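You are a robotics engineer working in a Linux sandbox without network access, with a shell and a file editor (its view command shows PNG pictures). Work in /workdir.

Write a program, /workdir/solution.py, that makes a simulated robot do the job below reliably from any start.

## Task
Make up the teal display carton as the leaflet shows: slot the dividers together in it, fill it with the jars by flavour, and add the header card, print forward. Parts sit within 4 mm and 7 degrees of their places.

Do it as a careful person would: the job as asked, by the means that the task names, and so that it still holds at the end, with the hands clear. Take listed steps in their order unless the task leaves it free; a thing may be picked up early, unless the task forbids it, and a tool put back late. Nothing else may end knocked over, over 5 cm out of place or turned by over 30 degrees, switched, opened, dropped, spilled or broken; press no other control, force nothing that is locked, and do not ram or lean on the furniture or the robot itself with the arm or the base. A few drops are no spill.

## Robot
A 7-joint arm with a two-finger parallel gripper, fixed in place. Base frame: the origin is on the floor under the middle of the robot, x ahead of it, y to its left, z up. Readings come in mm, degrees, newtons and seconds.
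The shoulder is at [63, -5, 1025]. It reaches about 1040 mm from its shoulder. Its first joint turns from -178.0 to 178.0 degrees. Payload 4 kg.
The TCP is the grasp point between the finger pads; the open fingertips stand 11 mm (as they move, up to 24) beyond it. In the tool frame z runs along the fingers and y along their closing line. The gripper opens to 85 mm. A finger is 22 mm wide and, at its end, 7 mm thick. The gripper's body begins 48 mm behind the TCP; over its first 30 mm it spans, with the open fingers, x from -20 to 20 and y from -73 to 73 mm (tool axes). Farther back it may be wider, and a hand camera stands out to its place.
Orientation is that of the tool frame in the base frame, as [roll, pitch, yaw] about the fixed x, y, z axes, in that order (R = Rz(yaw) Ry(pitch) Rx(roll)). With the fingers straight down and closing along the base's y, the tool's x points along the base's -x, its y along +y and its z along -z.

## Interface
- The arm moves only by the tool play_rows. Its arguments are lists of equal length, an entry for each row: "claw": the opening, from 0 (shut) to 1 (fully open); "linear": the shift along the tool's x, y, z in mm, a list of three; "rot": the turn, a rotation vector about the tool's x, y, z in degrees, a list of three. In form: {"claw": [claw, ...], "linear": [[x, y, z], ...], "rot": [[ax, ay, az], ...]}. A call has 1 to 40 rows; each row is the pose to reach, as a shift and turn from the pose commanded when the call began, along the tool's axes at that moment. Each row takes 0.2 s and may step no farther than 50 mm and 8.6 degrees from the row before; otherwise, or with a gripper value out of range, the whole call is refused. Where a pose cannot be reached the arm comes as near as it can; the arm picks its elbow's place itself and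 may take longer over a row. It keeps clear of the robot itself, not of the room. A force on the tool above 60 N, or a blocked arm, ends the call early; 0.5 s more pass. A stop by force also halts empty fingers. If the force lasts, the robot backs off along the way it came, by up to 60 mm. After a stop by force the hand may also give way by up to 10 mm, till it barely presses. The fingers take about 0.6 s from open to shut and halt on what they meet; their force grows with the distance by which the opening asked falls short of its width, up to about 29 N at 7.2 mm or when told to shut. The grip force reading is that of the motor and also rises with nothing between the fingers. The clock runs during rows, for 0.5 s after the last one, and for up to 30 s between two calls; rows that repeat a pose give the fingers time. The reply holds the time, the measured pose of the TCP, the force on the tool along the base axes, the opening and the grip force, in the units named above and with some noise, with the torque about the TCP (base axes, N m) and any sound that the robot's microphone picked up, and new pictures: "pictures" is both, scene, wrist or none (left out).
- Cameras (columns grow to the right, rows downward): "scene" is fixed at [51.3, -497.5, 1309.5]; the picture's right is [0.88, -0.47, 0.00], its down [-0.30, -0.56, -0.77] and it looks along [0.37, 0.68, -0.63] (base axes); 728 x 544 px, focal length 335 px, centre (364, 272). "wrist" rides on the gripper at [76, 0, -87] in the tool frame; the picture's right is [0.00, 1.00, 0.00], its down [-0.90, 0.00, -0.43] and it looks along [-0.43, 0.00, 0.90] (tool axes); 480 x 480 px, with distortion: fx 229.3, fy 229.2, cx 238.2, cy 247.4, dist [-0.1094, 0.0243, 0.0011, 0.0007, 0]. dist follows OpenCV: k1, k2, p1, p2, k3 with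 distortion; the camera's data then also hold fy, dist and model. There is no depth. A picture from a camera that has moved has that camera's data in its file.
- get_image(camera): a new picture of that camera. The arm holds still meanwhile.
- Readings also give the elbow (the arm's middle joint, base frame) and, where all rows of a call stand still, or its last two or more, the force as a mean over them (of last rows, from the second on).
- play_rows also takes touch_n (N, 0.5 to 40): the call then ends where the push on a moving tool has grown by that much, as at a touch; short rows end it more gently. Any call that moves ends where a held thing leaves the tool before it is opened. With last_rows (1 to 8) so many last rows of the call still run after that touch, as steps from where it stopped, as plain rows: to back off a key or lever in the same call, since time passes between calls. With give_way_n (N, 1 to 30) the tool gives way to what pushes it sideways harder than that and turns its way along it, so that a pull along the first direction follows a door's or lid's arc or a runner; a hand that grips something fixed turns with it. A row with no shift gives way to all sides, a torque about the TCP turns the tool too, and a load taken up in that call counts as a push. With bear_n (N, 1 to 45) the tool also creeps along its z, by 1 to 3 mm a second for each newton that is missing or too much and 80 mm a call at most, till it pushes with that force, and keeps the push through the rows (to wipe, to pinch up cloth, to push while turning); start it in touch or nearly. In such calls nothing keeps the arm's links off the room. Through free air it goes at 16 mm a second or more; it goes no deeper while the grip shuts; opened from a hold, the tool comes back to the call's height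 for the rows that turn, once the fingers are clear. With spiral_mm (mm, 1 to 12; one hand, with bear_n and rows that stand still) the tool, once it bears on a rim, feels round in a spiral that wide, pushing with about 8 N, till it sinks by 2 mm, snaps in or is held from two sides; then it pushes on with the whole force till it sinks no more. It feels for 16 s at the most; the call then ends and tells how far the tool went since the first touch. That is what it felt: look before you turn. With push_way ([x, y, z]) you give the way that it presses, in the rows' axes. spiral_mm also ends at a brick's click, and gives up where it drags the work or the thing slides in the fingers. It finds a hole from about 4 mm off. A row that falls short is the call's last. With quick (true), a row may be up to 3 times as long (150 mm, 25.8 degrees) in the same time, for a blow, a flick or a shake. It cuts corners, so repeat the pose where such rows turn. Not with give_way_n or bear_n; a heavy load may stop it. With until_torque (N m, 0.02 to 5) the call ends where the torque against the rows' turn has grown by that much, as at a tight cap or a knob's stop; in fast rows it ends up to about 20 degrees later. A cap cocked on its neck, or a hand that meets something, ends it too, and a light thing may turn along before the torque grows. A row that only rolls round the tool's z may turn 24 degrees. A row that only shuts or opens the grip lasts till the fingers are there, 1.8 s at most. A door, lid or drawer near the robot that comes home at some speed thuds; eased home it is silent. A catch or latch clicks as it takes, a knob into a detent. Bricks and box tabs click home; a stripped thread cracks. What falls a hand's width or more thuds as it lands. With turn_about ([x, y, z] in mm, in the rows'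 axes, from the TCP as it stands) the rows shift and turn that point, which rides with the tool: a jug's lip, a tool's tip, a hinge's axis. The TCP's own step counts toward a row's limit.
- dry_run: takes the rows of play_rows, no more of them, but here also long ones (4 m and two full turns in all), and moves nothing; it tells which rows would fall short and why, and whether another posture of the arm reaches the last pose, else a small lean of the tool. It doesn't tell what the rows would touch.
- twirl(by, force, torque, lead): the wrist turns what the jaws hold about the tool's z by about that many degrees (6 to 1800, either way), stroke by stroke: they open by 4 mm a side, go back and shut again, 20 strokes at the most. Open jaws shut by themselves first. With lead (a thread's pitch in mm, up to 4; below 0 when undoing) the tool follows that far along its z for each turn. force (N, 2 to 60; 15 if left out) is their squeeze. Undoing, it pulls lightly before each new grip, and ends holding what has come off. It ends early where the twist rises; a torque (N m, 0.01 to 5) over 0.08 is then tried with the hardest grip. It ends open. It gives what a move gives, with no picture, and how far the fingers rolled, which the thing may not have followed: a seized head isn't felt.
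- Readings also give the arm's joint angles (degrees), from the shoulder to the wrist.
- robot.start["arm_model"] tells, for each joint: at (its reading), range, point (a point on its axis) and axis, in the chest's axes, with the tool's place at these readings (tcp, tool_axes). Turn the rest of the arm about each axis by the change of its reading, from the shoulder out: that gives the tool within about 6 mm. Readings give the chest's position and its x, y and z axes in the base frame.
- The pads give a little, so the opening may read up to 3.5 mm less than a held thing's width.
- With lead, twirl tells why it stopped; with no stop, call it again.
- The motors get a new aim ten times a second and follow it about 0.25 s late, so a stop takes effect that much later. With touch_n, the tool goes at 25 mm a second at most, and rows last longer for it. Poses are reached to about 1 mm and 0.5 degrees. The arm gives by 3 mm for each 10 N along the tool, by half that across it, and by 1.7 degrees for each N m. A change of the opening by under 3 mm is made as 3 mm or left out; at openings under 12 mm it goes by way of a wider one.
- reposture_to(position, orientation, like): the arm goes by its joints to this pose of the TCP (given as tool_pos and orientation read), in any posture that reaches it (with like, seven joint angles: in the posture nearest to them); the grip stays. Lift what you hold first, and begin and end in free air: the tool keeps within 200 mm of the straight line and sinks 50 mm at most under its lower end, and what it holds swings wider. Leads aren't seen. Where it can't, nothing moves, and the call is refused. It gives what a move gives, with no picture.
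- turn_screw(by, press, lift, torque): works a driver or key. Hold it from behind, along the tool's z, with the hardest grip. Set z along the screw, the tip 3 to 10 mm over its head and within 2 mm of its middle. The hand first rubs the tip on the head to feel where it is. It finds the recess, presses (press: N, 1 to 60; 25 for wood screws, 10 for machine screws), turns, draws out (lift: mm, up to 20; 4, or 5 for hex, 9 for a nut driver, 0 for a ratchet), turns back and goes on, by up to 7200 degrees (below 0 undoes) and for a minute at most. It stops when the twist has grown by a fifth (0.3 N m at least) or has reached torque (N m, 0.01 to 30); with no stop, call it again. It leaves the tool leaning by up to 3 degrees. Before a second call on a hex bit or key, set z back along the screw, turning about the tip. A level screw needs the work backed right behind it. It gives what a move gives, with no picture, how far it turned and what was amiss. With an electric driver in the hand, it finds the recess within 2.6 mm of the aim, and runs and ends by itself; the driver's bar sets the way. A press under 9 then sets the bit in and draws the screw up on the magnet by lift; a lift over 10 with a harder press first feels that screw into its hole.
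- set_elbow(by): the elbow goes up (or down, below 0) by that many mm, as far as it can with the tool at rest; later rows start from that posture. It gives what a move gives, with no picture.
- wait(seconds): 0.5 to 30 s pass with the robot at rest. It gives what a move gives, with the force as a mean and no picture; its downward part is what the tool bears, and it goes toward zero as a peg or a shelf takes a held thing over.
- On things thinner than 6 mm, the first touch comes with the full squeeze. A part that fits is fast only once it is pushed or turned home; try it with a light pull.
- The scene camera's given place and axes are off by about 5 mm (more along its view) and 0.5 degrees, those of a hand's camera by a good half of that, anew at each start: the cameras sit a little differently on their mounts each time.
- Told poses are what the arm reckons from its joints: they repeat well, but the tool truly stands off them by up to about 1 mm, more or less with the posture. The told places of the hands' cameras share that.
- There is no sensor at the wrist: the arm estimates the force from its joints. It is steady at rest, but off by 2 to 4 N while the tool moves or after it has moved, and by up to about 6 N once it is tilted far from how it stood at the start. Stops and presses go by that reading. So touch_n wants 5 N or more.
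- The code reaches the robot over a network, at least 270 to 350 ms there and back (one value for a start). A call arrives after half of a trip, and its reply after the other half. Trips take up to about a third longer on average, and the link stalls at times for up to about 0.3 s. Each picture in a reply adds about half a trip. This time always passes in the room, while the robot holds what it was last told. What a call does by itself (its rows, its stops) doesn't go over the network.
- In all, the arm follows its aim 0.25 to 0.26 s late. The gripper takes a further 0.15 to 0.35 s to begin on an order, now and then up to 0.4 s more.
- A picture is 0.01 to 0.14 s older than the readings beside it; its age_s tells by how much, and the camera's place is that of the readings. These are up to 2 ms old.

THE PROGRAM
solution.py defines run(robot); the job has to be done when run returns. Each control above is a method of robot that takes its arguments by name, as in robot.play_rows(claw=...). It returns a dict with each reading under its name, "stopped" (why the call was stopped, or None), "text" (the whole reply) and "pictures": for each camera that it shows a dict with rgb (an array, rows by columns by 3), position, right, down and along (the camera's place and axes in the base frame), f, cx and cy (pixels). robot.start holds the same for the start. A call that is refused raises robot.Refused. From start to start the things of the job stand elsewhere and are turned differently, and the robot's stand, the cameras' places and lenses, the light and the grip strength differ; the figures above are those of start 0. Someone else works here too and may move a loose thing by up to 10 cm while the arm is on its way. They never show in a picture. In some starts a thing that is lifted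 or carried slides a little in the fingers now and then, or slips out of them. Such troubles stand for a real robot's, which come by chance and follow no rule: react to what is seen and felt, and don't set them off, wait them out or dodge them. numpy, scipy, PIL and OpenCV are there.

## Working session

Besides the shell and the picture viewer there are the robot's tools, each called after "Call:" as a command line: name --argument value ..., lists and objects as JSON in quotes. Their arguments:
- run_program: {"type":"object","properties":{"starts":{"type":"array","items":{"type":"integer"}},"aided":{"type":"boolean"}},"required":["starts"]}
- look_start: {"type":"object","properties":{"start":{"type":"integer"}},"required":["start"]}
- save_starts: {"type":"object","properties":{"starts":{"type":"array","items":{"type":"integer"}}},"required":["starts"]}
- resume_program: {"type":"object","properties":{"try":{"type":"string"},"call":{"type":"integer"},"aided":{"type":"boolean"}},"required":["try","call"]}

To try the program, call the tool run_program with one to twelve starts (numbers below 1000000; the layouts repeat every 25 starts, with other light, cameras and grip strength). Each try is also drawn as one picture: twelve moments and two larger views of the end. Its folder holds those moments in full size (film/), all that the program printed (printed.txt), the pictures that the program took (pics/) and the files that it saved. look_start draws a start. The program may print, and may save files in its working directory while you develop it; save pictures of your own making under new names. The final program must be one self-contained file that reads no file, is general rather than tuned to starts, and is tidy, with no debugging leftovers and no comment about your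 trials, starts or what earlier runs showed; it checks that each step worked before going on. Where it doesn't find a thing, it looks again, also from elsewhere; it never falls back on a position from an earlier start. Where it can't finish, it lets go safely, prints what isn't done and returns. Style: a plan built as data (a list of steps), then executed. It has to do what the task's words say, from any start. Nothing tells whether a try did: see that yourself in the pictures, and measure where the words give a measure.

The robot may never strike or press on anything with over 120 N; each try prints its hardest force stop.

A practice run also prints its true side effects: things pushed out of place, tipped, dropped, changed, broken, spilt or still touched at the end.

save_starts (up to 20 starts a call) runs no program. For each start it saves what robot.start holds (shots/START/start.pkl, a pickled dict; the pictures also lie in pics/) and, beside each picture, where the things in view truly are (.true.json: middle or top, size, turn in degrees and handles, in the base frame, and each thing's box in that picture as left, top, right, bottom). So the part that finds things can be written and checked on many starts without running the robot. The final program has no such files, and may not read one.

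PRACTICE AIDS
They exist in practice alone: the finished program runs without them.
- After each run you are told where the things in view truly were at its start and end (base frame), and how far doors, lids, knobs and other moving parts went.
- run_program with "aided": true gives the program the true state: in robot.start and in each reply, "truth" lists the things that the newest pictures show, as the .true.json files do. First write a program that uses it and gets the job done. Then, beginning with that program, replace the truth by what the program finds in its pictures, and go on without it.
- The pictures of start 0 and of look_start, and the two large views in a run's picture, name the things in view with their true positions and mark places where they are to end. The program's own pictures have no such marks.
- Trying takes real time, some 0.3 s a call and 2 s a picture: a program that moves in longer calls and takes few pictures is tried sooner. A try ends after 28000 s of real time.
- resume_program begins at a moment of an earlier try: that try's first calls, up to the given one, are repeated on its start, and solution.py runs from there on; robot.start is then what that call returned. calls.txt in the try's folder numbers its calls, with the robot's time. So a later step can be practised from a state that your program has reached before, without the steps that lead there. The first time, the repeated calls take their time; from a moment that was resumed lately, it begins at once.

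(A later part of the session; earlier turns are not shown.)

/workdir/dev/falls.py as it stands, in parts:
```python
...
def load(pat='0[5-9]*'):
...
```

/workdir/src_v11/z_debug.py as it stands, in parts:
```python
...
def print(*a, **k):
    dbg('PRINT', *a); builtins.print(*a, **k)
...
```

Call:
run_program --starts '[761,762,763,764,765,766,767,768,769,770,771,772]'

```text
start 761: the program ran to its end; ended at 894 s after 208 calls; force stops 0; side effects: none; picture: runs/061_start761/film.png
truly, at the start (base frame, mm): display carton middle [609.0, -184.0, 767.0], turned -138.0 degrees; brown divider strip middle [734.0, 3.0, 771.0], turned -144.0 degrees; white divider strip middle [782.0, -64.0, 771.0], turned -144.0 degrees; brown divider strip middle [758.0, -30.0, 771.0], turned -144.0 degrees; white divider strip middle [806.0, -97.0, 771.0], turned -144.0 degrees; header card middle [829.0, -129.0, 821.0], turned -144.0 degrees; orange trial jar middle [759.0, 116.0, 782.0], turned -62.0 degrees; orange trial jar middle [488.0, -42.0, 782.0], turned -50.0 degrees; orange trial jar middle [456.0, -329.0, 782.0], turned -43.0 degrees; lemon trial jar middle [526.0, 37.0, 782.0], turned -32.0 degrees; lemon trial jar middle [394.0, -281.0, 782.0], turned -67.0 degrees; lemon trial jar middle [535.0, -393.0, 782.0], turned 2.0 degrees; guava trial jar middle [637.0, 43.0, 782.0], turned -22.0 degrees; guava trial jar middle [350.0, -96.0, 782.0], turned -156.0 degrees; guava trial jar middle [306.0, -231.0, 782.0], turned 169.0 degrees
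truly, at the end (base frame, mm): display carton middle [607.0, -178.0, 767.0], turned -137.0 degrees; brown divider strip middle [624.0, -196.0, 769.0], turned -137.0 degrees; white divider strip middle [625.0, -156.0, 769.0], turned 133.0 degrees; brown divider strip middle [585.0, -154.0, 769.0], turned -137.0 degrees; white divider strip middle [583.0, -195.0, 769.0], turned 133.0 degrees; header card middle [665.0, -242.0, 819.0], turned -138.0 degrees; orange trial jar middle [684.0, -178.0, 786.0], turned -89.0 degrees; orange trial jar middle [607.0, -95.0, 786.0], turned 0.0 degrees; orange trial jar middle [646.0, -136.0, 786.0], turned -35.0 degrees; lemon trial jar middle [604.0, -174.0, 786.0], turned 8.0 degrees; lemon trial jar middle [565.0, -133.0, 786.0], turned -81.0 degrees; lemon trial jar middle [643.0, -216.0, 786.0], turned 47.0 degrees; guava trial jar middle [601.0, -255.0, 786.0], turned -16.0 degrees; guava trial jar middle [521.0, -172.0, 786.0], turned 132.0 degrees; guava trial jar middle [561.0, -214.0, 786.0], turned 127.0 degrees; drink mix display leaflet middle [857.0, -337.0, 873.0], turned -141.0 degrees
Could not put the orange jar in the middle row: the orange jar has slipped out of the fingers
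Could not put the lemon jar in the front row: the lemon jar has slipped out of the fingers
The display is made up.

start 762: the program ran to its end; ended at 904 s after 210 calls; force stops 0; side effects: none; picture: runs/061_start762/film.png
truly, at the start (base frame, mm): display carton middle [607.0, -102.0, 767.0], turned -47.0 degrees; brown divider strip middle [715.0, 89.0, 771.0], turned -109.0 degrees; white divider strip middle [793.0, 63.0, 771.0], turned -109.0 degrees; brown divider strip middle [754.0, 76.0, 771.0], turned -109.0 degrees; white divider strip middle [832.0, 49.0, 771.0], turned -109.0 degrees; header card middle [869.0, 37.0, 821.0], turned -109.0 degrees; orange trial jar middle [695.0, 257.0, 782.0], turned 149.0 degrees; orange trial jar middle [498.0, 6.0, 782.0], turned -50.0 degrees; orange trial jar middle [507.0, -217.0, 782.0], turned 179.0 degrees; lemon trial jar middle [549.0, 65.0, 782.0], turned -52.0 degrees; lemon trial jar middle [416.0, -163.0, 782.0], turned -60.0 degrees; lemon trial jar middle [565.0, -387.0, 782.0], turned 155.0 degrees; guava trial jar middle [592.0, 133.0, 782.0], turned -62.0 degrees; guava trial jar middle [438.0, -58.0, 782.0], turned -83.0 degrees; guava trial jar middle [355.0, -108.0, 782.0], turned 76.0 degrees
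truly, at the end (base frame, mm): display carton middle [599.0, -102.0, 767.0], turned -46.0 degrees; brown divider strip middle [617.0, -85.0, 769.0], turned 134.0 degrees; white divider strip middle [577.0, -83.0, 769.0], turned -136.0 degrees; brown divider strip middle [576.0, -124.0, 769.0], turned 134.0 degrees; white divider strip middle [616.0, -125.0, 769.0], turned -136.0 degrees; header card middle [662.0, -43.0, 819.0], turned -47.0 degrees; orange trial jar middle [598.0, -25.0, 786.0], turned 127.0 degrees; orange trial jar middle [516.0, -103.0, 786.0], turned -82.0 degrees; orange trial jar middle [558.0, -63.0, 786.0], turned -99.0 degrees; lemon trial jar middle [596.0, -104.0, 786.0], turned -104.0 degrees; lemon trial jar middle [557.0, -143.0, 786.0], turned 28.0 degrees; lemon trial jar middle [638.0, -65.0, 786.0], turned -175.0 degrees; guava trial jar middle [676.0, -106.0, 786.0], turned -81.0 degrees; guava trial jar middle [635.0, -146.0, 786.0], turned -144.0 degrees; guava trial jar middle [595.0, -185.0, 786.0], turned 4.0 degrees; drink mix display leaflet middle [849.0, -254.0, 873.0], turned -137.0 degrees
Could not slot in the back brown divider: the brown card did not go in
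The display is made up.

start 763: the program ran to its end; ended at 853 s after 193 calls; force stops 0; side effects: none; picture: runs/061_start763/film.png
truly, at the start (base frame, mm): display carton middle [673.0, -154.0, 767.0], turned -135.0 degrees; brown divider strip middle [757.0, 122.0, 771.0], turned -159.0 degrees; white divider strip middle [787.0, 46.0, 771.0], turned -159.0 degrees; brown divider strip middle [772.0, 84.0, 771.0], turned -159.0 degrees; white divider strip middle [802.0, 8.0, 771.0], turned -159.0 degrees; header card middle [816.0, -29.0, 821.0], turned -159.0 degrees; orange trial jar middle [748.0, 240.0, 782.0], turned -135.0 degrees; orange trial jar middle [531.0, -25.0, 782.0], turned -56.0 degrees; orange trial jar middle [488.0, -273.0, 782.0], turned 171.0 degrees; lemon trial jar middle [574.0, 41.0, 782.0], turned 24.0 degrees; lemon trial jar middle [409.0, -195.0, 782.0], turned -77.0 degrees; lemon trial jar middle [596.0, -301.0, 782.0], turned -5.0 degrees; guava trial jar middle [626.0, 151.0, 782.0], turned -126.0 degrees; guava trial jar middle [460.0, -134.0, 782.0], turned -43.0 degrees; guava trial jar middle [353.0, -121.0, 782.0], turned -64.0 degrees
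truly, at the end (base frame, mm): display carton middle [671.0, -151.0, 767.0], turned -135.0 degrees; brown divider strip middle [688.0, -169.0, 769.0], turned -135.0 degrees; white divider strip middle [688.0, -130.0, 769.0], turned 136.0 degrees; brown divider strip middle [647.0, -130.0, 769.0], turned -135.0 degrees; white divider strip middle [648.0, -170.0, 769.0], turned 136.0 degrees; header card middle [732.0, -212.0, 819.0], turned -135.0 degrees; orange trial jar middle [748.0, -149.0, 786.0], turned -169.0 degrees; orange trial jar middle [668.0, -69.0, 786.0], turned -103.0 degrees; orange trial jar middle [708.0, -109.0, 786.0], turned -136.0 degrees; lemon trial jar middle [668.0, -149.0, 786.0], turned -5.0 degrees; lemon trial jar middle [627.0, -109.0, 786.0], turned 5.0 degrees; lemon trial jar middle [708.0, -190.0, 786.0], turned 33.0 degrees; guava trial jar middle [667.0, -231.0, 786.0], turned -128.0 degrees; guava trial jar middle [628.0, -190.0, 786.0], turned -82.0 degrees; guava trial jar middle [586.0, -150.0, 786.0], turned 46.0 degrees; drink mix display leaflet middle [812.0, -360.0, 873.0], turned -143.0 degrees
Could not put the lemon jar in the front row: the lemon jar is not where it was
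The display is made up.

start 764: the program ran to its end; ended at 897 s after 203 calls; force stops 0; side effects: none; picture: runs/061_start764/film.png
truly, at the start (base frame, mm): display carton middle [618.0, -184.0, 767.0], turned -47.0 degrees; brown divider strip middle [749.0, 38.0, 771.0], turned -150.0 degrees; white divider strip middle [790.0, -33.0, 771.0], turned -150.0 degrees; brown divider strip middle [769.0, 3.0, 771.0], turned -150.0 degrees; white divider strip middle [811.0, -68.0, 771.0], turned -150.0 degrees; header card middle [830.0, -102.0, 821.0], turned -150.0 degrees; orange trial jar middle [682.0, 114.0, 782.0], turned 126.0 degrees; orange trial jar middle [469.0, -30.0, 782.0], turned -37.0 degrees; orange trial jar middle [520.0, -303.0, 782.0], turned -48.0 degrees; lemon trial jar middle [556.0, 3.0, 782.0], turned -46.0 degrees; lemon trial jar middle [387.0, -223.0, 782.0], turned -10.0 degrees; lemon trial jar middle [471.0, -354.0, 782.0], turned 127.0 degrees; guava trial jar middle [625.0, 44.0, 782.0], turned -56.0 degrees; guava trial jar middle [458.0, -121.0, 782.0], turned -45.0 degrees; guava trial jar middle [371.0, -130.0, 782.0], turned 135.0 degrees
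truly, at the end (base frame, mm): display carton middle [615.0, -181.0, 767.0], turned -47.0 degrees; brown divider strip middle [633.0, -165.0, 769.0], turned 133.0 degrees; white divider strip middle [593.0, -163.0, 769.0], turned -137.0 degrees; brown divider strip middle [591.0, -203.0, 769.0], turned 133.0 degrees; white divider strip middle [631.0, -205.0, 769.0], turned -138.0 degrees; header card middle [678.0, -123.0, 819.0], turned -47.0 degrees; orange trial jar middle [615.0, -103.0, 786.0], turned 107.0 degrees; orange trial jar middle [532.0, -181.0, 786.0], turned -92.0 degrees; orange trial jar middle [573.0, -142.0, 786.0], turned -13.0 degrees; lemon trial jar middle [613.0, -184.0, 786.0], turned -87.0 degrees; lemon trial jar middle [572.0, -223.0, 786.0], turned 88.0 degrees; lemon trial jar middle [654.0, -146.0, 786.0], turned 110.0 degrees; guava trial jar middle [693.0, -186.0, 786.0], turned -73.0 degrees; guava trial jar middle [653.0, -226.0, 786.0], turned 33.0 degrees; guava trial jar middle [611.0, -265.0, 786.0], turned 73.0 degrees; drink mix display leaflet middle [796.0, -426.0, 873.0], turned -138.0 degrees
Could not slot in the front brown divider: the brown card did not go in
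The display is made up.

start 765: the program ran to its end; ended at 1358 s after 250 calls; force stops 0; side effects: dm guava0 on the floor; picture: runs/061_start765/film.png
truly, at the start (base frame, mm): display carton middle [563.0, -170.0, 767.0], turned -124.0 degrees; brown divider strip middle [665.0, 82.0, 771.0], turned -130.0 degrees; white divider strip middle [728.0, 29.0, 771.0], turned -130.0 degrees; brown divider strip middle [696.0, 56.0, 771.0], turned -130.0 degrees; white divider strip middle [759.0, 3.0, 771.0], turned -130.0 degrees; header card middle [789.0, -22.0, 821.0], turned -130.0 degrees; orange trial jar middle [674.0, 201.0, 782.0], turned 178.0 degrees; orange trial jar middle [465.0, -16.0, 782.0], turned -53.0 degrees; orange trial jar middle [424.0, -263.0, 782.0], turned -54.0 degrees; lemon trial jar middle [492.0, 67.0, 782.0], turned -34.0 degrees; lemon trial jar middle [337.0, -179.0, 782.0], turned -163.0 degrees; lemon trial jar middle [514.0, -347.0, 782.0], turned 53.0 degrees; guava trial jar middle [590.0, 132.0, 782.0], turned 179.0 degrees; guava trial jar middle [384.0, -46.0, 782.0], turned -135.0 degrees; guava trial jar middle [301.0, -97.0, 782.0], turned -116.0 degrees; slotted block middle [730.0, 28.0, 751.0], turned -130.0 degrees
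truly, at the end (base frame, mm): display carton middle [554.0, -172.0, 767.0], turned -124.0 degrees; brown divider strip middle [574.0, -185.0, 769.0], turned -124.0 degrees; white divider strip middle [566.0, -146.0, 769.0], turned 146.0 degrees; brown divider strip middle [527.0, -154.0, 769.0], turned -124.0 degrees; white divider strip middle [534.0, -193.0, 769.0], turned 146.0 degrees; header card middle [668.0, 80.0, 821.0], turned -131.0 degrees; orange trial jar middle [629.0, -153.0, 786.0], turned 139.0 degrees; orange trial jar middle [465.0, -16.0, 782.0], turned -53.0 degrees; orange trial jar middle [424.0, -263.0, 782.0], turned -54.0 degrees; lemon trial jar middle [492.0, 67.0, 782.0], turned -34.0 degrees; lemon trial jar middle [337.0, -179.0, 782.0], turned -163.0 degrees; lemon trial jar middle [599.0, -201.0, 786.0], turned 112.0 degrees; guava trial jar middle [584.0, 389.0, 25.0], turned 177.0 degrees; guava trial jar middle [384.0, -46.0, 782.0], turned -135.0 degrees; guava trial jar middle [301.0, -97.0, 782.0], turned -116.0 degrees; slotted block middle [729.0, 27.0, 751.0], turned -131.0 degrees
Could not put the guava jar in the back row: the guava jar has slipped out of the fingers
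Could not put the guava jar in the back row: the fallen guava jar is not where it was
Could not put the guava jar in the back row: the fallen guava jar is not where it was
Could not put the guava jar in the back row: the fallen guava jar is not where it was
Could not put the guava jar in the back row: the fallen guava jar is not where it was
Could not put the guava jar in the back row: the fallen guava jar is not where it was
Could not put the guava jar in the back row: the fallen guava jar is not where it was
Could not put the guava jar in the back row: the fallen guava jar is not where it was
Could not put the guava jar in the back row: the fallen guava jar is not where it was
Could not put the guava jar in the back row: the fallen guava jar is not where it was
Could not put the guava jar in the back row: the fallen guava jar is not where it was
Could not put the guava jar in the back row: the fallen guava jar is not where it was
Not done: put the guava jar in the back row; put the orange jar in the middle row; put the lemon jar in the middle row; put the guava jar in the middle row; put the orange jar in the front row; put the lemon jar in the front row; put the guava jar in the front row; check the jars; bring the header's slot within reach; add the header card, print forward; put the carton back; check the display

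start 766: the program ran to its end; ended at 832 s after 188 calls; force stops 0; side effects: none; picture: runs/061_start766/film.png
truly, at the start (base frame, mm): display carton middle [617.0, -200.0, 767.0], turned -135.0 degrees; brown divider strip middle [752.0, 107.0, 771.0], turned -167.0 degrees; white divider strip middle [770.0, 27.0, 771.0], turned -167.0 degrees; brown divider strip middle [761.0, 67.0, 771.0], turned -167.0 degrees; white divider strip middle [779.0, -13.0, 771.0], turned -167.0 degrees; header card middle [787.0, -51.0, 821.0], turned -167.0 degrees; orange trial jar middle [647.0, 170.0, 782.0], turned -93.0 degrees; orange trial jar middle [497.0, -57.0, 782.0], turned -49.0 degrees; orange trial jar middle [463.0, -341.0, 782.0], turned 15.0 degrees; lemon trial jar middle [571.0, -13.0, 782.0], turned -33.0 degrees; lemon trial jar middle [424.0, -262.0, 782.0], turned -71.0 degrees; lemon trial jar middle [579.0, -449.0, 782.0], turned 161.0 degrees; guava trial jar middle [576.0, 94.0, 782.0], turned -50.0 degrees; guava trial jar middle [398.0, -118.0, 782.0], turned -40.0 degrees; guava trial jar middle [345.0, -212.0, 782.0], turned 19.0 degrees
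truly, at the end (base frame, mm): display carton middle [614.0, -196.0, 767.0], turned -134.0 degrees; brown divider strip middle [632.0, -214.0, 769.0], turned -134.0 degrees; white divider strip middle [631.0, -174.0, 769.0], turned 137.0 degrees; brown divider strip middle [590.0, -174.0, 769.0], turned -134.0 degrees; white divider strip middle [592.0, -215.0, 769.0], turned 137.0 degrees; header card middle [675.0, -256.0, 819.0], turned -134.0 degrees; orange trial jar middle [689.0, -192.0, 786.0], turned -127.0 degrees; orange trial jar middle [610.0, -114.0, 786.0], turned -3.0 degrees; orange trial jar middle [651.0, -154.0, 786.0], turned 62.0 degrees; lemon trial jar middle [612.0, -195.0, 786.0], turned -2.0 degrees; lemon trial jar middle [571.0, -155.0, 786.0], turned 20.0 degrees; lemon trial jar middle [653.0, -234.0, 786.0], turned -149.0 degrees; guava trial jar middle [613.0, -275.0, 786.0], turned -70.0 degrees; guava trial jar middle [530.0, -196.0, 786.0], turned -100.0 degrees; guava trial jar middle [571.0, -236.0, 786.0], turned -19.0 degrees; drink mix display leaflet middle [844.0, -327.0, 873.0], turned -142.0 degrees
The display is made up.

start 767: the program ran to its end; ended at 843 s after 187 calls; force stops 0; side effects: none; picture: runs/061_start767/film.png
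truly, at the start (base frame, mm): display carton middle [596.0, -23.0, 767.0], turned -124.0 degrees; brown divider strip middle [712.0, 197.0, 771.0], turned -144.0 degrees; white divider strip middle [760.0, 130.0, 771.0], turned -144.0 degrees; brown divider strip middle [736.0, 164.0, 771.0], turned -144.0 degrees; white divider strip middle [784.0, 97.0, 771.0], turned -144.0 degrees; header card middle [807.0, 65.0, 821.0], turned -144.0 degrees; orange trial jar middle [701.0, 339.0, 782.0], turned 130.0 degrees; orange trial jar middle [488.0, 97.0, 782.0], turned -46.0 degrees; orange trial jar middle [467.0, -132.0, 782.0], turned -44.0 degrees; lemon trial jar middle [520.0, 175.0, 782.0], turned 163.0 degrees; lemon trial jar middle [417.0, -78.0, 782.0], turned -65.0 degrees; lemon trial jar middle [488.0, -227.0, 782.0], turned -78.0 degrees; guava trial jar middle [616.0, 205.0, 782.0], turned -54.0 degrees; guava trial jar middle [430.0, 43.0, 782.0], turned -61.0 degrees; guava trial jar middle [314.0, -52.0, 782.0], turned 153.0 degrees; slotted block middle [762.0, 128.0, 751.0], turned -144.0 degrees
truly, at the end (base frame, mm): display carton middle [590.0, -17.0, 767.0], turned -124.0 degrees; brown divider strip middle [611.0, -31.0, 769.0], turned -124.0 degrees; white divider strip middle [603.0, 9.0, 769.0], turned 146.0 degrees; brown divider strip middle [563.0, 1.0, 769.0], turned -124.0 degrees; white divider strip middle [571.0, -39.0, 769.0], turned 146.0 degrees; header card middle [661.0, -66.0, 819.0], turned -124.0 degrees; orange trial jar middle [666.0, 1.0, 786.0], turned 104.0 degrees; orange trial jar middle [619.0, 32.0, 786.0], turned -3.0 degrees; orange trial jar middle [572.0, 65.0, 786.0], turned 17.0 degrees; lemon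 trial jar middle [588.0, -14.0, 786.0], turned 114.0 degrees; lemon trial jar middle [541.0, 17.0, 786.0], turned -114.0 degrees; lemon trial jar middle [634.0, -46.0, 786.0], turned -69.0 degrees; guava trial jar middle [603.0, -94.0, 786.0], turned -46.0 degrees; guava trial jar middle [556.0, -63.0, 786.0], turned -130.0 degrees; guava trial jar middle [508.0, -30.0, 786.0], turned 174.0 degrees; drink mix display leaflet middle [739.0, -227.0, 873.0], turned -134.0 degrees
The display is made up.

start 768: the program ran to its end; ended at 868 s after 199 calls; force stops 0; side effects: none; picture: runs/061_start768/film.png
truly, at the start (base frame, mm): display carton middle [634.0, -240.0, 767.0], turned -147.0 degrees; brown divider strip middle [743.0, 46.0, 771.0], turned -149.0 degrees; white divider strip middle [786.0, -24.0, 771.0], turned -149.0 degrees; brown divider strip middle [765.0, 11.0, 771.0], turned -149.0 degrees; white divider strip middle [807.0, -59.0, 771.0], turned -149.0 degrees; header card middle [828.0, -92.0, 821.0], turned -149.0 degrees; orange trial jar middle [721.0, 159.0, 782.0], turned -55.0 degrees; orange trial jar middle [512.0, -63.0, 782.0], turned -56.0 degrees; orange trial jar middle [461.0, -291.0, 782.0], turned 153.0 degrees; lemon trial jar middle [565.0, -1.0, 782.0], turned -62.0 degrees; lemon trial jar middle [357.0, -261.0, 782.0], turned -43.0 degrees; lemon trial jar middle [492.0, -380.0, 782.0], turned -39.0 degrees; guava trial jar middle [639.0, 46.0, 782.0], turned 28.0 degrees; guava trial jar middle [448.0, -119.0, 782.0], turned 9.0 degrees; guava trial jar middle [414.0, -219.0, 782.0], turned -49.0 degrees
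truly, at the end (base frame, mm): display carton middle [630.0, -230.0, 767.0], turned -148.0 degrees; brown divider strip middle [643.0, -251.0, 769.0], turned -148.0 degrees; white divider strip middle [652.0, -212.0, 769.0], turned 122.0 degrees; brown divider strip middle [613.0, -202.0, 769.0], turned -148.0 degrees; white divider strip middle [604.0, -241.0, 769.0], turned 122.0 degrees; header card middle [675.0, -303.0, 819.0], turned -148.0 degrees; orange trial jar middle [705.0, -244.0, 786.0], turned -86.0 degrees; orange trial jar middle [645.0, -147.0, 786.0], turned -119.0 degrees; orange trial jar middle [676.0, -195.0, 786.0], turned 133.0 degrees; lemon trial jar middle [627.0, -225.0, 786.0], turned -109.0 degrees; lemon trial jar middle [598.0, -178.0, 786.0], turned 54.0 degrees; lemon trial jar middle [659.0, -275.0, 786.0], turned -4.0 degrees; guava trial jar middle [611.0, -304.0, 786.0], turned 23.0 degrees; guava trial jar middle [550.0, -208.0, 786.0], turned 76.0 degrees; guava trial jar middle [579.0, -255.0, 786.0], turned -92.0 degrees; drink mix display leaflet middle [895.0, -341.0, 873.0], turned -128.0 degrees
Could not slot in the left white divider: the white card has slipped out of the fingers
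The display is made up.

start 769: the program ran to its end; ended at 861 s after 195 calls; force stops 0; side effects: none; picture: runs/061_start769/film.png
truly, at the start (base frame, mm): display carton middle [622.0, -269.0, 767.0], turned -136.0 degrees; brown divider strip middle [714.0, -57.0, 771.0], turned -135.0 degrees; white divider strip middle [772.0, -115.0, 771.0], turned -135.0 degrees; brown divider strip middle [743.0, -86.0, 771.0], turned -135.0 degrees; white divider strip middle [801.0, -144.0, 771.0], turned -135.0 degrees; header card middle [829.0, -171.0, 821.0], turned -135.0 degrees; orange trial jar middle [727.0, 58.0, 782.0], turned -174.0 degrees; orange trial jar middle [526.0, -168.0, 782.0], turned -46.0 degrees; orange trial jar middle [482.0, -342.0, 782.0], turned -132.0 degrees; lemon trial jar middle [579.0, -76.0, 782.0], turned -15.0 degrees; lemon trial jar middle [364.0, -340.0, 782.0], turned -113.0 degrees; lemon trial jar middle [577.0, -511.0, 782.0], turned -165.0 degrees; guava trial jar middle [637.0, -3.0, 782.0], turned 58.0 degrees; guava trial jar middle [455.0, -203.0, 782.0], turned -61.0 degrees; guava trial jar middle [409.0, -276.0, 782.0], turned -49.0 degrees
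truly, at the end (base frame, mm): display carton middle [620.0, -264.0, 767.0], turned -137.0 degrees; brown divider strip middle [637.0, -282.0, 769.0], turned -137.0 degrees; white divider strip middle [638.0, -242.0, 769.0], turned 133.0 degrees; brown divider strip middle [598.0, -240.0, 769.0], turned -137.0 degrees; white divider strip middle [597.0, -280.0, 769.0], turned 133.0 degrees; header card middle [678.0, -327.0, 819.0], turned -137.0 degrees; orange trial jar middle [698.0, -263.0, 786.0], turned 162.0 degrees; orange trial jar middle [620.0, -180.0, 786.0], turned -3.0 degrees; orange trial jar middle [659.0, -222.0, 786.0], turned -80.0 degrees; lemon trial jar middle [618.0, -261.0, 786.0], turned -27.0 degrees; lemon trial jar middle [579.0, -219.0, 786.0], turned -115.0 degrees; lemon trial jar middle [657.0, -302.0, 786.0], turned -119.0 degrees; guava trial jar middle [615.0, -341.0, 786.0], turned 63.0 degrees; guava trial jar middle [538.0, -258.0, 786.0], turned 17.0 degrees; guava trial jar middle [577.0, -299.0, 786.0], turned 39.0 degrees; drink mix display leaflet middle [871.0, -403.0, 873.0], turned -151.0 degrees
Could not put the orange jar in the back row: the orange jar is not where it was
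The display is made up.

start 770: the program ran to its end; ended at 922 s after 206 calls; force stops 0; side effects: none; picture: runs/061_start770/film.png
truly, at the start (base frame, mm): display carton middle [623.0, -149.0, 767.0], turned -150.0 degrees; brown divider strip middle [757.0, 101.0, 771.0], turned -155.0 degrees; white divider strip middle [792.0, 27.0, 771.0], turned -155.0 degrees; brown divider strip middle [774.0, 64.0, 771.0], turned -155.0 degrees; white divider strip middle [809.0, -10.0, 771.0], turned -155.0 degrees; header card middle [826.0, -46.0, 821.0], turned -155.0 degrees; orange trial jar middle [702.0, 211.0, 782.0], turned -137.0 degrees; orange trial jar middle [518.0, -3.0, 782.0], turned -85.0 degrees; orange trial jar middle [494.0, -261.0, 782.0], turned -21.0 degrees; lemon trial jar middle [585.0, 72.0, 782.0], turned -48.0 degrees; lemon trial jar middle [432.0, -196.0, 782.0], turned -74.0 degrees; lemon trial jar middle [563.0, -321.0, 782.0], turned -77.0 degrees; guava trial jar middle [652.0, 115.0, 782.0], turned -27.0 degrees; guava trial jar middle [451.0, -57.0, 782.0], turned 62.0 degrees; guava trial jar middle [366.0, -137.0, 782.0], turned 86.0 degrees
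truly, at the end (base frame, mm): display carton middle [617.0, -143.0, 767.0], turned -151.0 degrees; brown divider strip middle [629.0, -165.0, 769.0], turned -151.0 degrees; white divider strip middle [640.0, -126.0, 769.0], turned 119.0 degrees; brown divider strip middle [602.0, -115.0, 769.0], turned -151.0 degrees; white divider strip middle [591.0, -154.0, 769.0], turned 119.0 degrees; header card middle [658.0, -219.0, 819.0], turned -151.0 degrees; orange trial jar middle [691.0, -161.0, 786.0], turned -173.0 degrees; orange trial jar middle [638.0, -62.0, 786.0], turned -59.0 degrees; orange trial jar middle [665.0, -112.0, 786.0], turned -44.0 degrees; lemon trial jar middle [615.0, -139.0, 786.0], turned -54.0 degrees; lemon trial jar middle [587.0, -90.0, 786.0], turned -120.0 degrees; lemon trial jar middle [644.0, -189.0, 786.0], turned -55.0 degrees; guava trial jar middle [593.0, -217.0, 786.0], turned -46.0 degrees; guava trial jar middle [565.0, -167.0, 786.0], turned -14.0 degrees; guava trial jar middle [537.0, -116.0, 786.0], turned 10.0 degrees; drink mix display leaflet middle [797.0, -318.0, 873.0], turned -136.0 degrees
Could not slot in the front brown divider: the brown card did not go in
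The display is made up.

start 771: the program ran to its end; ended at 866 s after 195 calls; force stops 0; side effects: none; picture: runs/061_start771/film.png
truly, at the start (base frame, mm): display carton middle [585.0, -176.0, 767.0], turned -138.0 degrees; brown divider strip middle [703.0, 105.0, 771.0], turned -149.0 degrees; white divider strip middle [744.0, 34.0, 771.0], turned -149.0 degrees; brown divider strip middle [724.0, 69.0, 771.0], turned -149.0 degrees; white divider strip middle [765.0, -1.0, 771.0], turned -149.0 degrees; header card middle [785.0, -35.0, 821.0], turned -149.0 degrees; orange trial jar middle [633.0, 175.0, 782.0], turned -57.0 degrees; orange trial jar middle [466.0, -27.0, 782.0], turned -159.0 degrees; orange trial jar middle [442.0, -281.0, 782.0], turned 102.0 degrees; lemon trial jar middle [543.0, 23.0, 782.0], turned -41.0 degrees; lemon trial jar middle [389.0, -187.0, 782.0], turned -68.0 degrees; lemon trial jar middle [503.0, -351.0, 782.0], turned 103.0 degrees; guava trial jar middle [509.0, 110.0, 782.0], turned 159.0 degrees; guava trial jar middle [423.0, -99.0, 782.0], turned -111.0 degrees; guava trial jar middle [280.0, -183.0, 782.0], turned 54.0 degrees; slotted block middle [746.0, 31.0, 751.0], turned -149.0 degrees
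truly, at the end (base frame, mm): display carton middle [583.0, -170.0, 767.0], turned -139.0 degrees; brown divider strip middle [600.0, -189.0, 769.0], turned -138.0 degrees; white divider strip middle [602.0, -149.0, 769.0], turned 132.0 degrees; brown divider strip middle [562.0, -146.0, 769.0], turned -139.0 degrees; white divider strip middle [560.0, -186.0, 769.0], turned 132.0 degrees; header card middle [640.0, -235.0, 819.0], turned -139.0 degrees; orange trial jar middle [660.0, -171.0, 786.0], turned -97.0 degrees; orange trial jar middle [584.0, -86.0, 786.0], turned 123.0 degrees; orange trial jar middle [623.0, -129.0, 786.0], turned 171.0 degrees; lemon trial jar middle [581.0, -167.0, 786.0], turned -5.0 degrees; lemon trial jar middle [541.0, -123.0, 786.0], turned -111.0 degrees; lemon trial jar middle [619.0, -210.0, 786.0], turned 147.0 degrees; guava trial jar middle [575.0, -247.0, 786.0], turned 103.0 degrees; guava trial jar middle [538.0, -204.0, 786.0], turned -24.0 degrees; guava trial jar middle [501.0, -160.0, 786.0], turned -90.0 degrees; drink mix display leaflet middle [814.0, -257.0, 873.0], turned -134.0 degrees
Could not put the orange jar in the back row: the orange jar is not where it was
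The display is made up.

start 772: the program ran to its end; ended at 852 s after 190 calls; force stops 0; side effects: none; picture: runs/061_start772/film.png
truly, at the start (base frame, mm): display carton middle [585.0, -110.0, 767.0], turned -138.0 degrees; brown divider strip middle [709.0, 85.0, 771.0], turned -145.0 degrees; white divider strip middle [756.0, 18.0, 771.0], turned -145.0 degrees; brown divider strip middle [733.0, 51.0, 771.0], turned -145.0 degrees; white divider strip middle [780.0, -16.0, 771.0], turned -145.0 degrees; header card middle [802.0, -48.0, 821.0], turned -145.0 degrees; orange trial jar middle [667.0, 190.0, 782.0], turned 17.0 degrees; orange trial jar middle [472.0, 30.0, 782.0], turned -150.0 degrees; orange trial jar middle [441.0, -260.0, 782.0], turned 21.0 degrees; lemon trial jar middle [556.0, 71.0, 782.0], turned -43.0 degrees; lemon trial jar middle [381.0, -164.0, 782.0], turned 124.0 degrees; lemon trial jar middle [574.0, -337.0, 782.0], turned -22.0 degrees; guava trial jar middle [587.0, 142.0, 782.0], turned -46.0 degrees; guava trial jar middle [404.0, -30.0, 782.0], turned -83.0 degrees; guava trial jar middle [291.0, -81.0, 782.0], turned 9.0 degrees
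truly, at the end (base frame, mm): display carton middle [579.0, -115.0, 767.0], turned -137.0 degrees; brown divider strip middle [595.0, -134.0, 769.0], turned -137.0 degrees; white divider strip middle [597.0, -94.0, 769.0], turned 133.0 degrees; brown divider strip middle [556.0, -92.0, 769.0], turned -137.0 degrees; white divider strip middle [555.0, -133.0, 769.0], turned 133.0 degrees; header card middle [637.0, -179.0, 819.0], turned -137.0 degrees; orange trial jar middle [655.0, -115.0, 786.0], turned -13.0 degrees; orange trial jar middle [579.0, -33.0, 786.0], turned -111.0 degrees; orange trial jar middle [617.0, -74.0, 786.0], turned 91.0 degrees; lemon trial jar middle [576.0, -113.0, 786.0], turned -85.0 degrees; lemon trial jar middle [536.0, -71.0, 786.0], turned -138.0 degrees; lemon trial jar middle [616.0, -155.0, 786.0], turned 13.0 degrees; guava trial jar middle [573.0, -194.0, 786.0], turned -60.0 degrees; guava trial jar middle [533.0, -152.0, 786.0], turned -156.0 degrees; guava trial jar middle [495.0, -111.0, 786.0], turned -154.0 degrees; drink mix display leaflet middle [856.0, -225.0, 873.0], turned -134.0 degrees
The display is made up.
```

```bash
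cd /workdir && cp solution.py dev/solution_ok3.py && rm -rf src_v12 && cp -r src src_v12; ls runs/061_start765; ls runs/061_start765/pics | grep png | wc -l; sed -n 95,135p runs/061_start765/calls.txt | cut -c1-170
```

```text
calls.txt
film
film.png
pics
printed.txt
solution.py
153
95 443.2 s play_rows
96 447.3 s play_rows
97 448.7 s play_rows
98 451.8 s play_rows
99 453.2 s play_rows
100 455.7 s play_rows
101 457.3 s play_rows
102 458.7 s play_rows
103 462.0 s play_rows
104 463.4 s play_rows
105 468.8 s play_rows
106 471.9 s play_rows
107 475.1 s play_rows
108 477.2 s play_rows
109 480.3 s play_rows
110 485.9 s play_rows
111 490.5 s play_rows
112 492.6 s play_rows
113 499.2 s play_rows
114 506.2 s play_rows
115 507.8 s play_rows
116 510.8 s play_rows
117 514.3 s play_rows
118 518.9 s play_rows
119 521.0 s play_rows
120 525.9 s play_rows
121 532.8 s play_rows
122 534.5 s play_rows
123 537.6 s play_rows
124 542.5 s play_rows
125 547.1 s play_rows
126 549.2 s play_rows
127 551.8 s play_rows
128 553.4 s play_rows
129 555.1 s reposture_to
130 557.7 s play_rows
131 561.0 s play_rows
132 564.2 s play_rows
133 570.3 s play_rows
134 574.1 s play_rows
135 578.5 s play_rows
```

View /workdir/runs/061_start765/film.png

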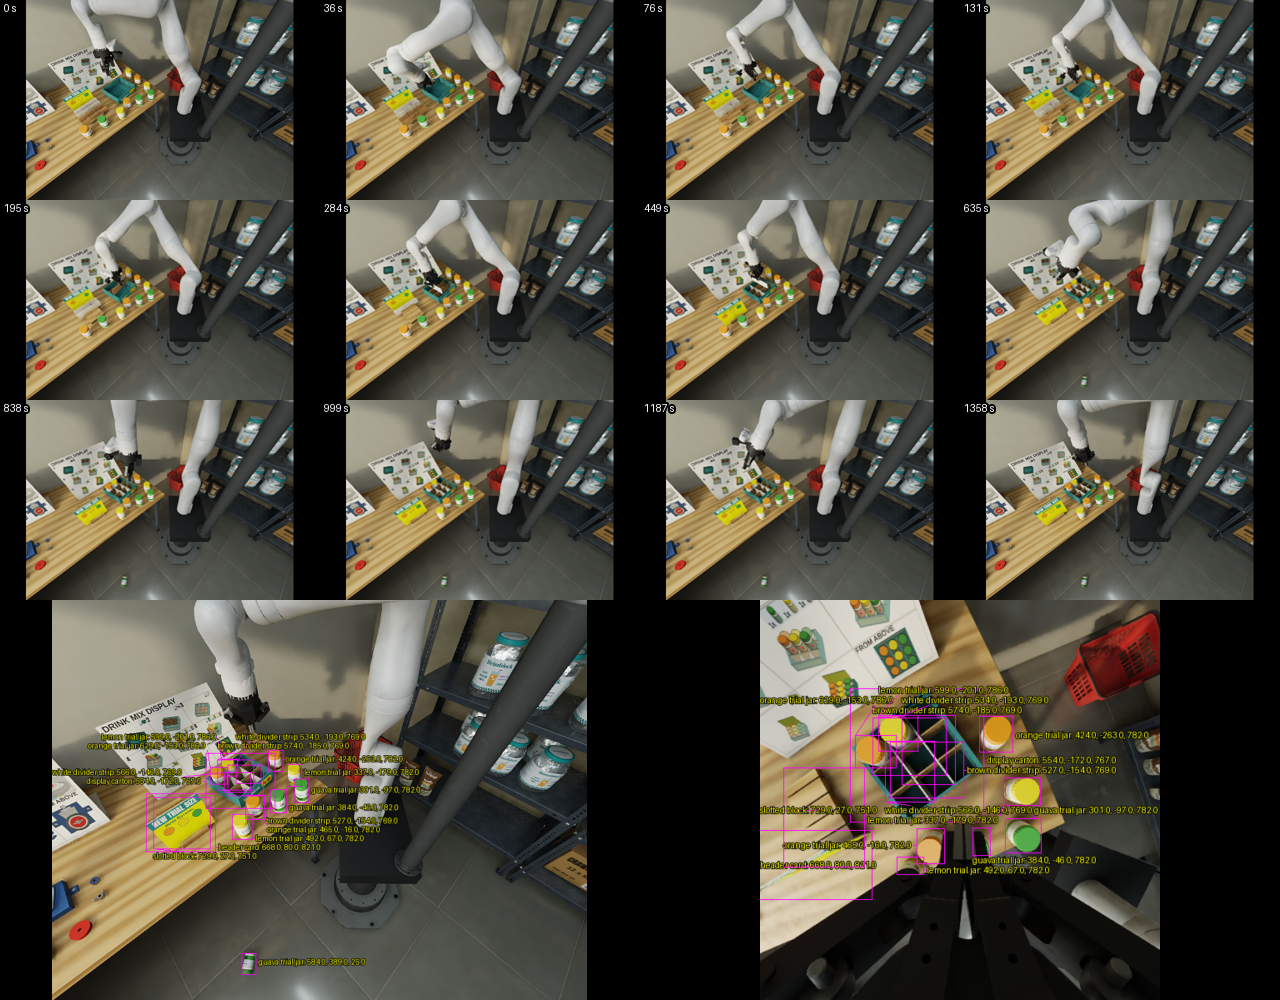

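```bash
cd /workdir && cat dev/pm.py; ls runs/061_start765/pics | grep png | sed -n 40,75p | tr '\n' ' '; python3 - <<'E'
import json,glob
for f in sorted(glob.glob('/workdir/runs/061_start765/pics/*.json'))[40:70]:
    j=json.load(open(f)); print(f[-18:], {k:(v if not isinstance(v,list) else [round(x,2) for x in v]) for k,v in j.items() if k in('position','time','along')})
E
```

```text
import cv2,sys,numpy as np
cols=int(sys.argv[1]); sc=float(sys.argv[2]); T=[]
for a in sys.argv[3:]:
    if ':' in a: r,a=a.split(':')
    n,*c=a.split('@'); im=cv2.imread(f'/workdir/runs/{r}/pics/{int(n):03d}_wrist.png')
    if c: x0,y0,x1,y1=map(int,c[0].split(',')); im=im[y0:y1,x0:x1]
    im=cv2.resize(im,None,fx=sc,fy=sc,interpolation=cv2.INTER_CUBIC if sc>1 else cv2.INTER_AREA); cv2.putText(im,r[-3:]+':'+n,(3,14),0,0.5,(255,0,255),1); T.append(im)
h=max(t.shape[0] for t in T); w=max(t.shape[1] for t in T); M=np.zeros((h*-(-len(T)//cols),w*cols,3),np.uint8)
for k,t in enumerate(T): M[k//cols*h:k//cols*h+t.shape[0],k%cols*w:k%cols*w+t.shape[1]]=t
cv2.imwrite('/workdir/dev/m.png',M)
124_wrist.png 125_wrist.png 127_wrist.png 131_wrist.png 133_wrist.png 139_wrist.png 141_wrist.png 142_wrist.png 147_wrist.png 148_wrist.png 151_wrist.png 155_wrist.png 156_wrist.png 159_wrist.png 163_wrist.png 164_wrist.png 167_wrist.png 170_wrist.png 171_wrist.png 173_wrist.png 174_wrist.png 175_wrist.png 178_wrist.png 179_wrist.png 180_wrist.png 182_wrist.png 183_wrist.png 184_wrist.png 185_wrist.png 186_wrist.png 188_wrist.png 189_wrist.png 191_wrist.png 195_wrist.png 196_wrist.png 197_wrist.png ics/125_wrist.json {'position': [717.1, 39.9, 1003.7], 'along': [-0.0, 0.0, -1.0]}
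ics/127_wrist.json {'position': [799.8, 50.7, 928.6], 'along': [-0.21, -0.24, -0.95]}
ics/131_wrist.json {'position': [592.7, -229.5, 968.0], 'along': [-0.27, 0.18, -0.95]}
ics/133_wrist.json {'position': [604.1, -227.6, 967.3], 'along': [-0.27, 0.18, -0.95]}
ics/139_wrist.json {'position': [602.5, -227.3, 945.7], 'along': [-0.26, 0.17, -0.95]}
ics/141_wrist.json {'position': [602.8, -227.3, 944.7], 'along': [-0.26, 0.17, -0.95]}
ics/142_wrist.json {'position': [581.6, -223.1, 938.4], 'along': [-0.22, 0.14, -0.97]}
ics/147_wrist.json {'position': [588.9, -228.5, 971.7], 'along': [-0.27, 0.17, -0.95]}
ics/148_wrist.json {'position': [712.2, 218.2, 969.0], 'along': [-0.22, -0.08, -0.97]}
ics/151_wrist.json {'position': [682.0, -171.1, 1027.4], 'along': [-0.22, 0.08, -0.97]}
ics/155_wrist.json {'position': [681.3, -170.7, 1010.5], 'along': [-0.22, 0.08, -0.97]}
ics/156_wrist.json {'position': [545.1, -371.7, 970.8], 'along': [-0.18, 0.15, -0.97]}
ics/159_wrist.json {'position': [649.5, -182.4, 1029.5], 'along': [-0.22, -0.07, -0.97]}
ics/163_wrist.json {'position': [649.3, -183.1, 1012.2], 'along': [-0.22, -0.07, -0.97]}
ics/164_wrist.json {'position': [629.0, 141.3, 970.7], 'along': [-0.23, -0.04, -0.97]}
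ics/167_wrist.json {'position': [633.1, 103.3, 1095.6], 'along': [-0.23, -0.04, -0.97]}
ics/170_wrist.json {'position': [392.8, -149.7, 1205.1], 'along': [0.16, -0.02, -0.99]}
ics/171_wrist.json {'position': [422.5, 37.5, 1205.4], 'along': [0.15, 0.07, -0.99]}
ics/173_wrist.json {'position': [412.1, -161.3, 1182.2], 'along': [-0.36, 0.07, -0.93]}
ics/174_wrist.json {'position': [428.8, -187.8, 1019.9], 'along': [-0.1, -0.02, -0.99]}
ics/175_wrist.json {'position': [442.4, -153.8, 1019.9], 'along': [-0.06, 0.08, -0.99]}
ics/178_wrist.json {'position': [416.3, -73.4, 1204.8], 'along': [0.14, -0.09, -0.99]}
ics/179_wrist.json {'position': [405.1, 114.5, 1205.0], 'along': [0.17, -0.01, -0.99]}
ics/180_wrist.json {'position': [425.6, -120.1, 1182.2], 'along': [-0.29, 0.23, -0.93]}
ics/182_wrist.json {'position': [362.6, -201.2, 1205.3], 'along': [0.09, -0.14, -0.99]}
ics/183_wrist.json {'position': [330.5, -269.0, 1185.2], 'along': [-0.14, 0.3, -0.94]}
ics/184_wrist.json {'position': [432.1, 66.9, 1186.5], 'along': [-0.29, 0.06, -0.95]}
ics/185_wrist.json {'position': [426.5, 215.5, 1205.2], 'along': [0.16, 0.02, -0.99]}
ics/186_wrist.json {'position': [522.0, 57.1, 1205.1], 'along': [0.24, -0.07, -0.97]}
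ics/188_wrist.json {'position': [487.9, -203.5, 1205.9], 'along': [0.11, -0.13, -0.99]}
```

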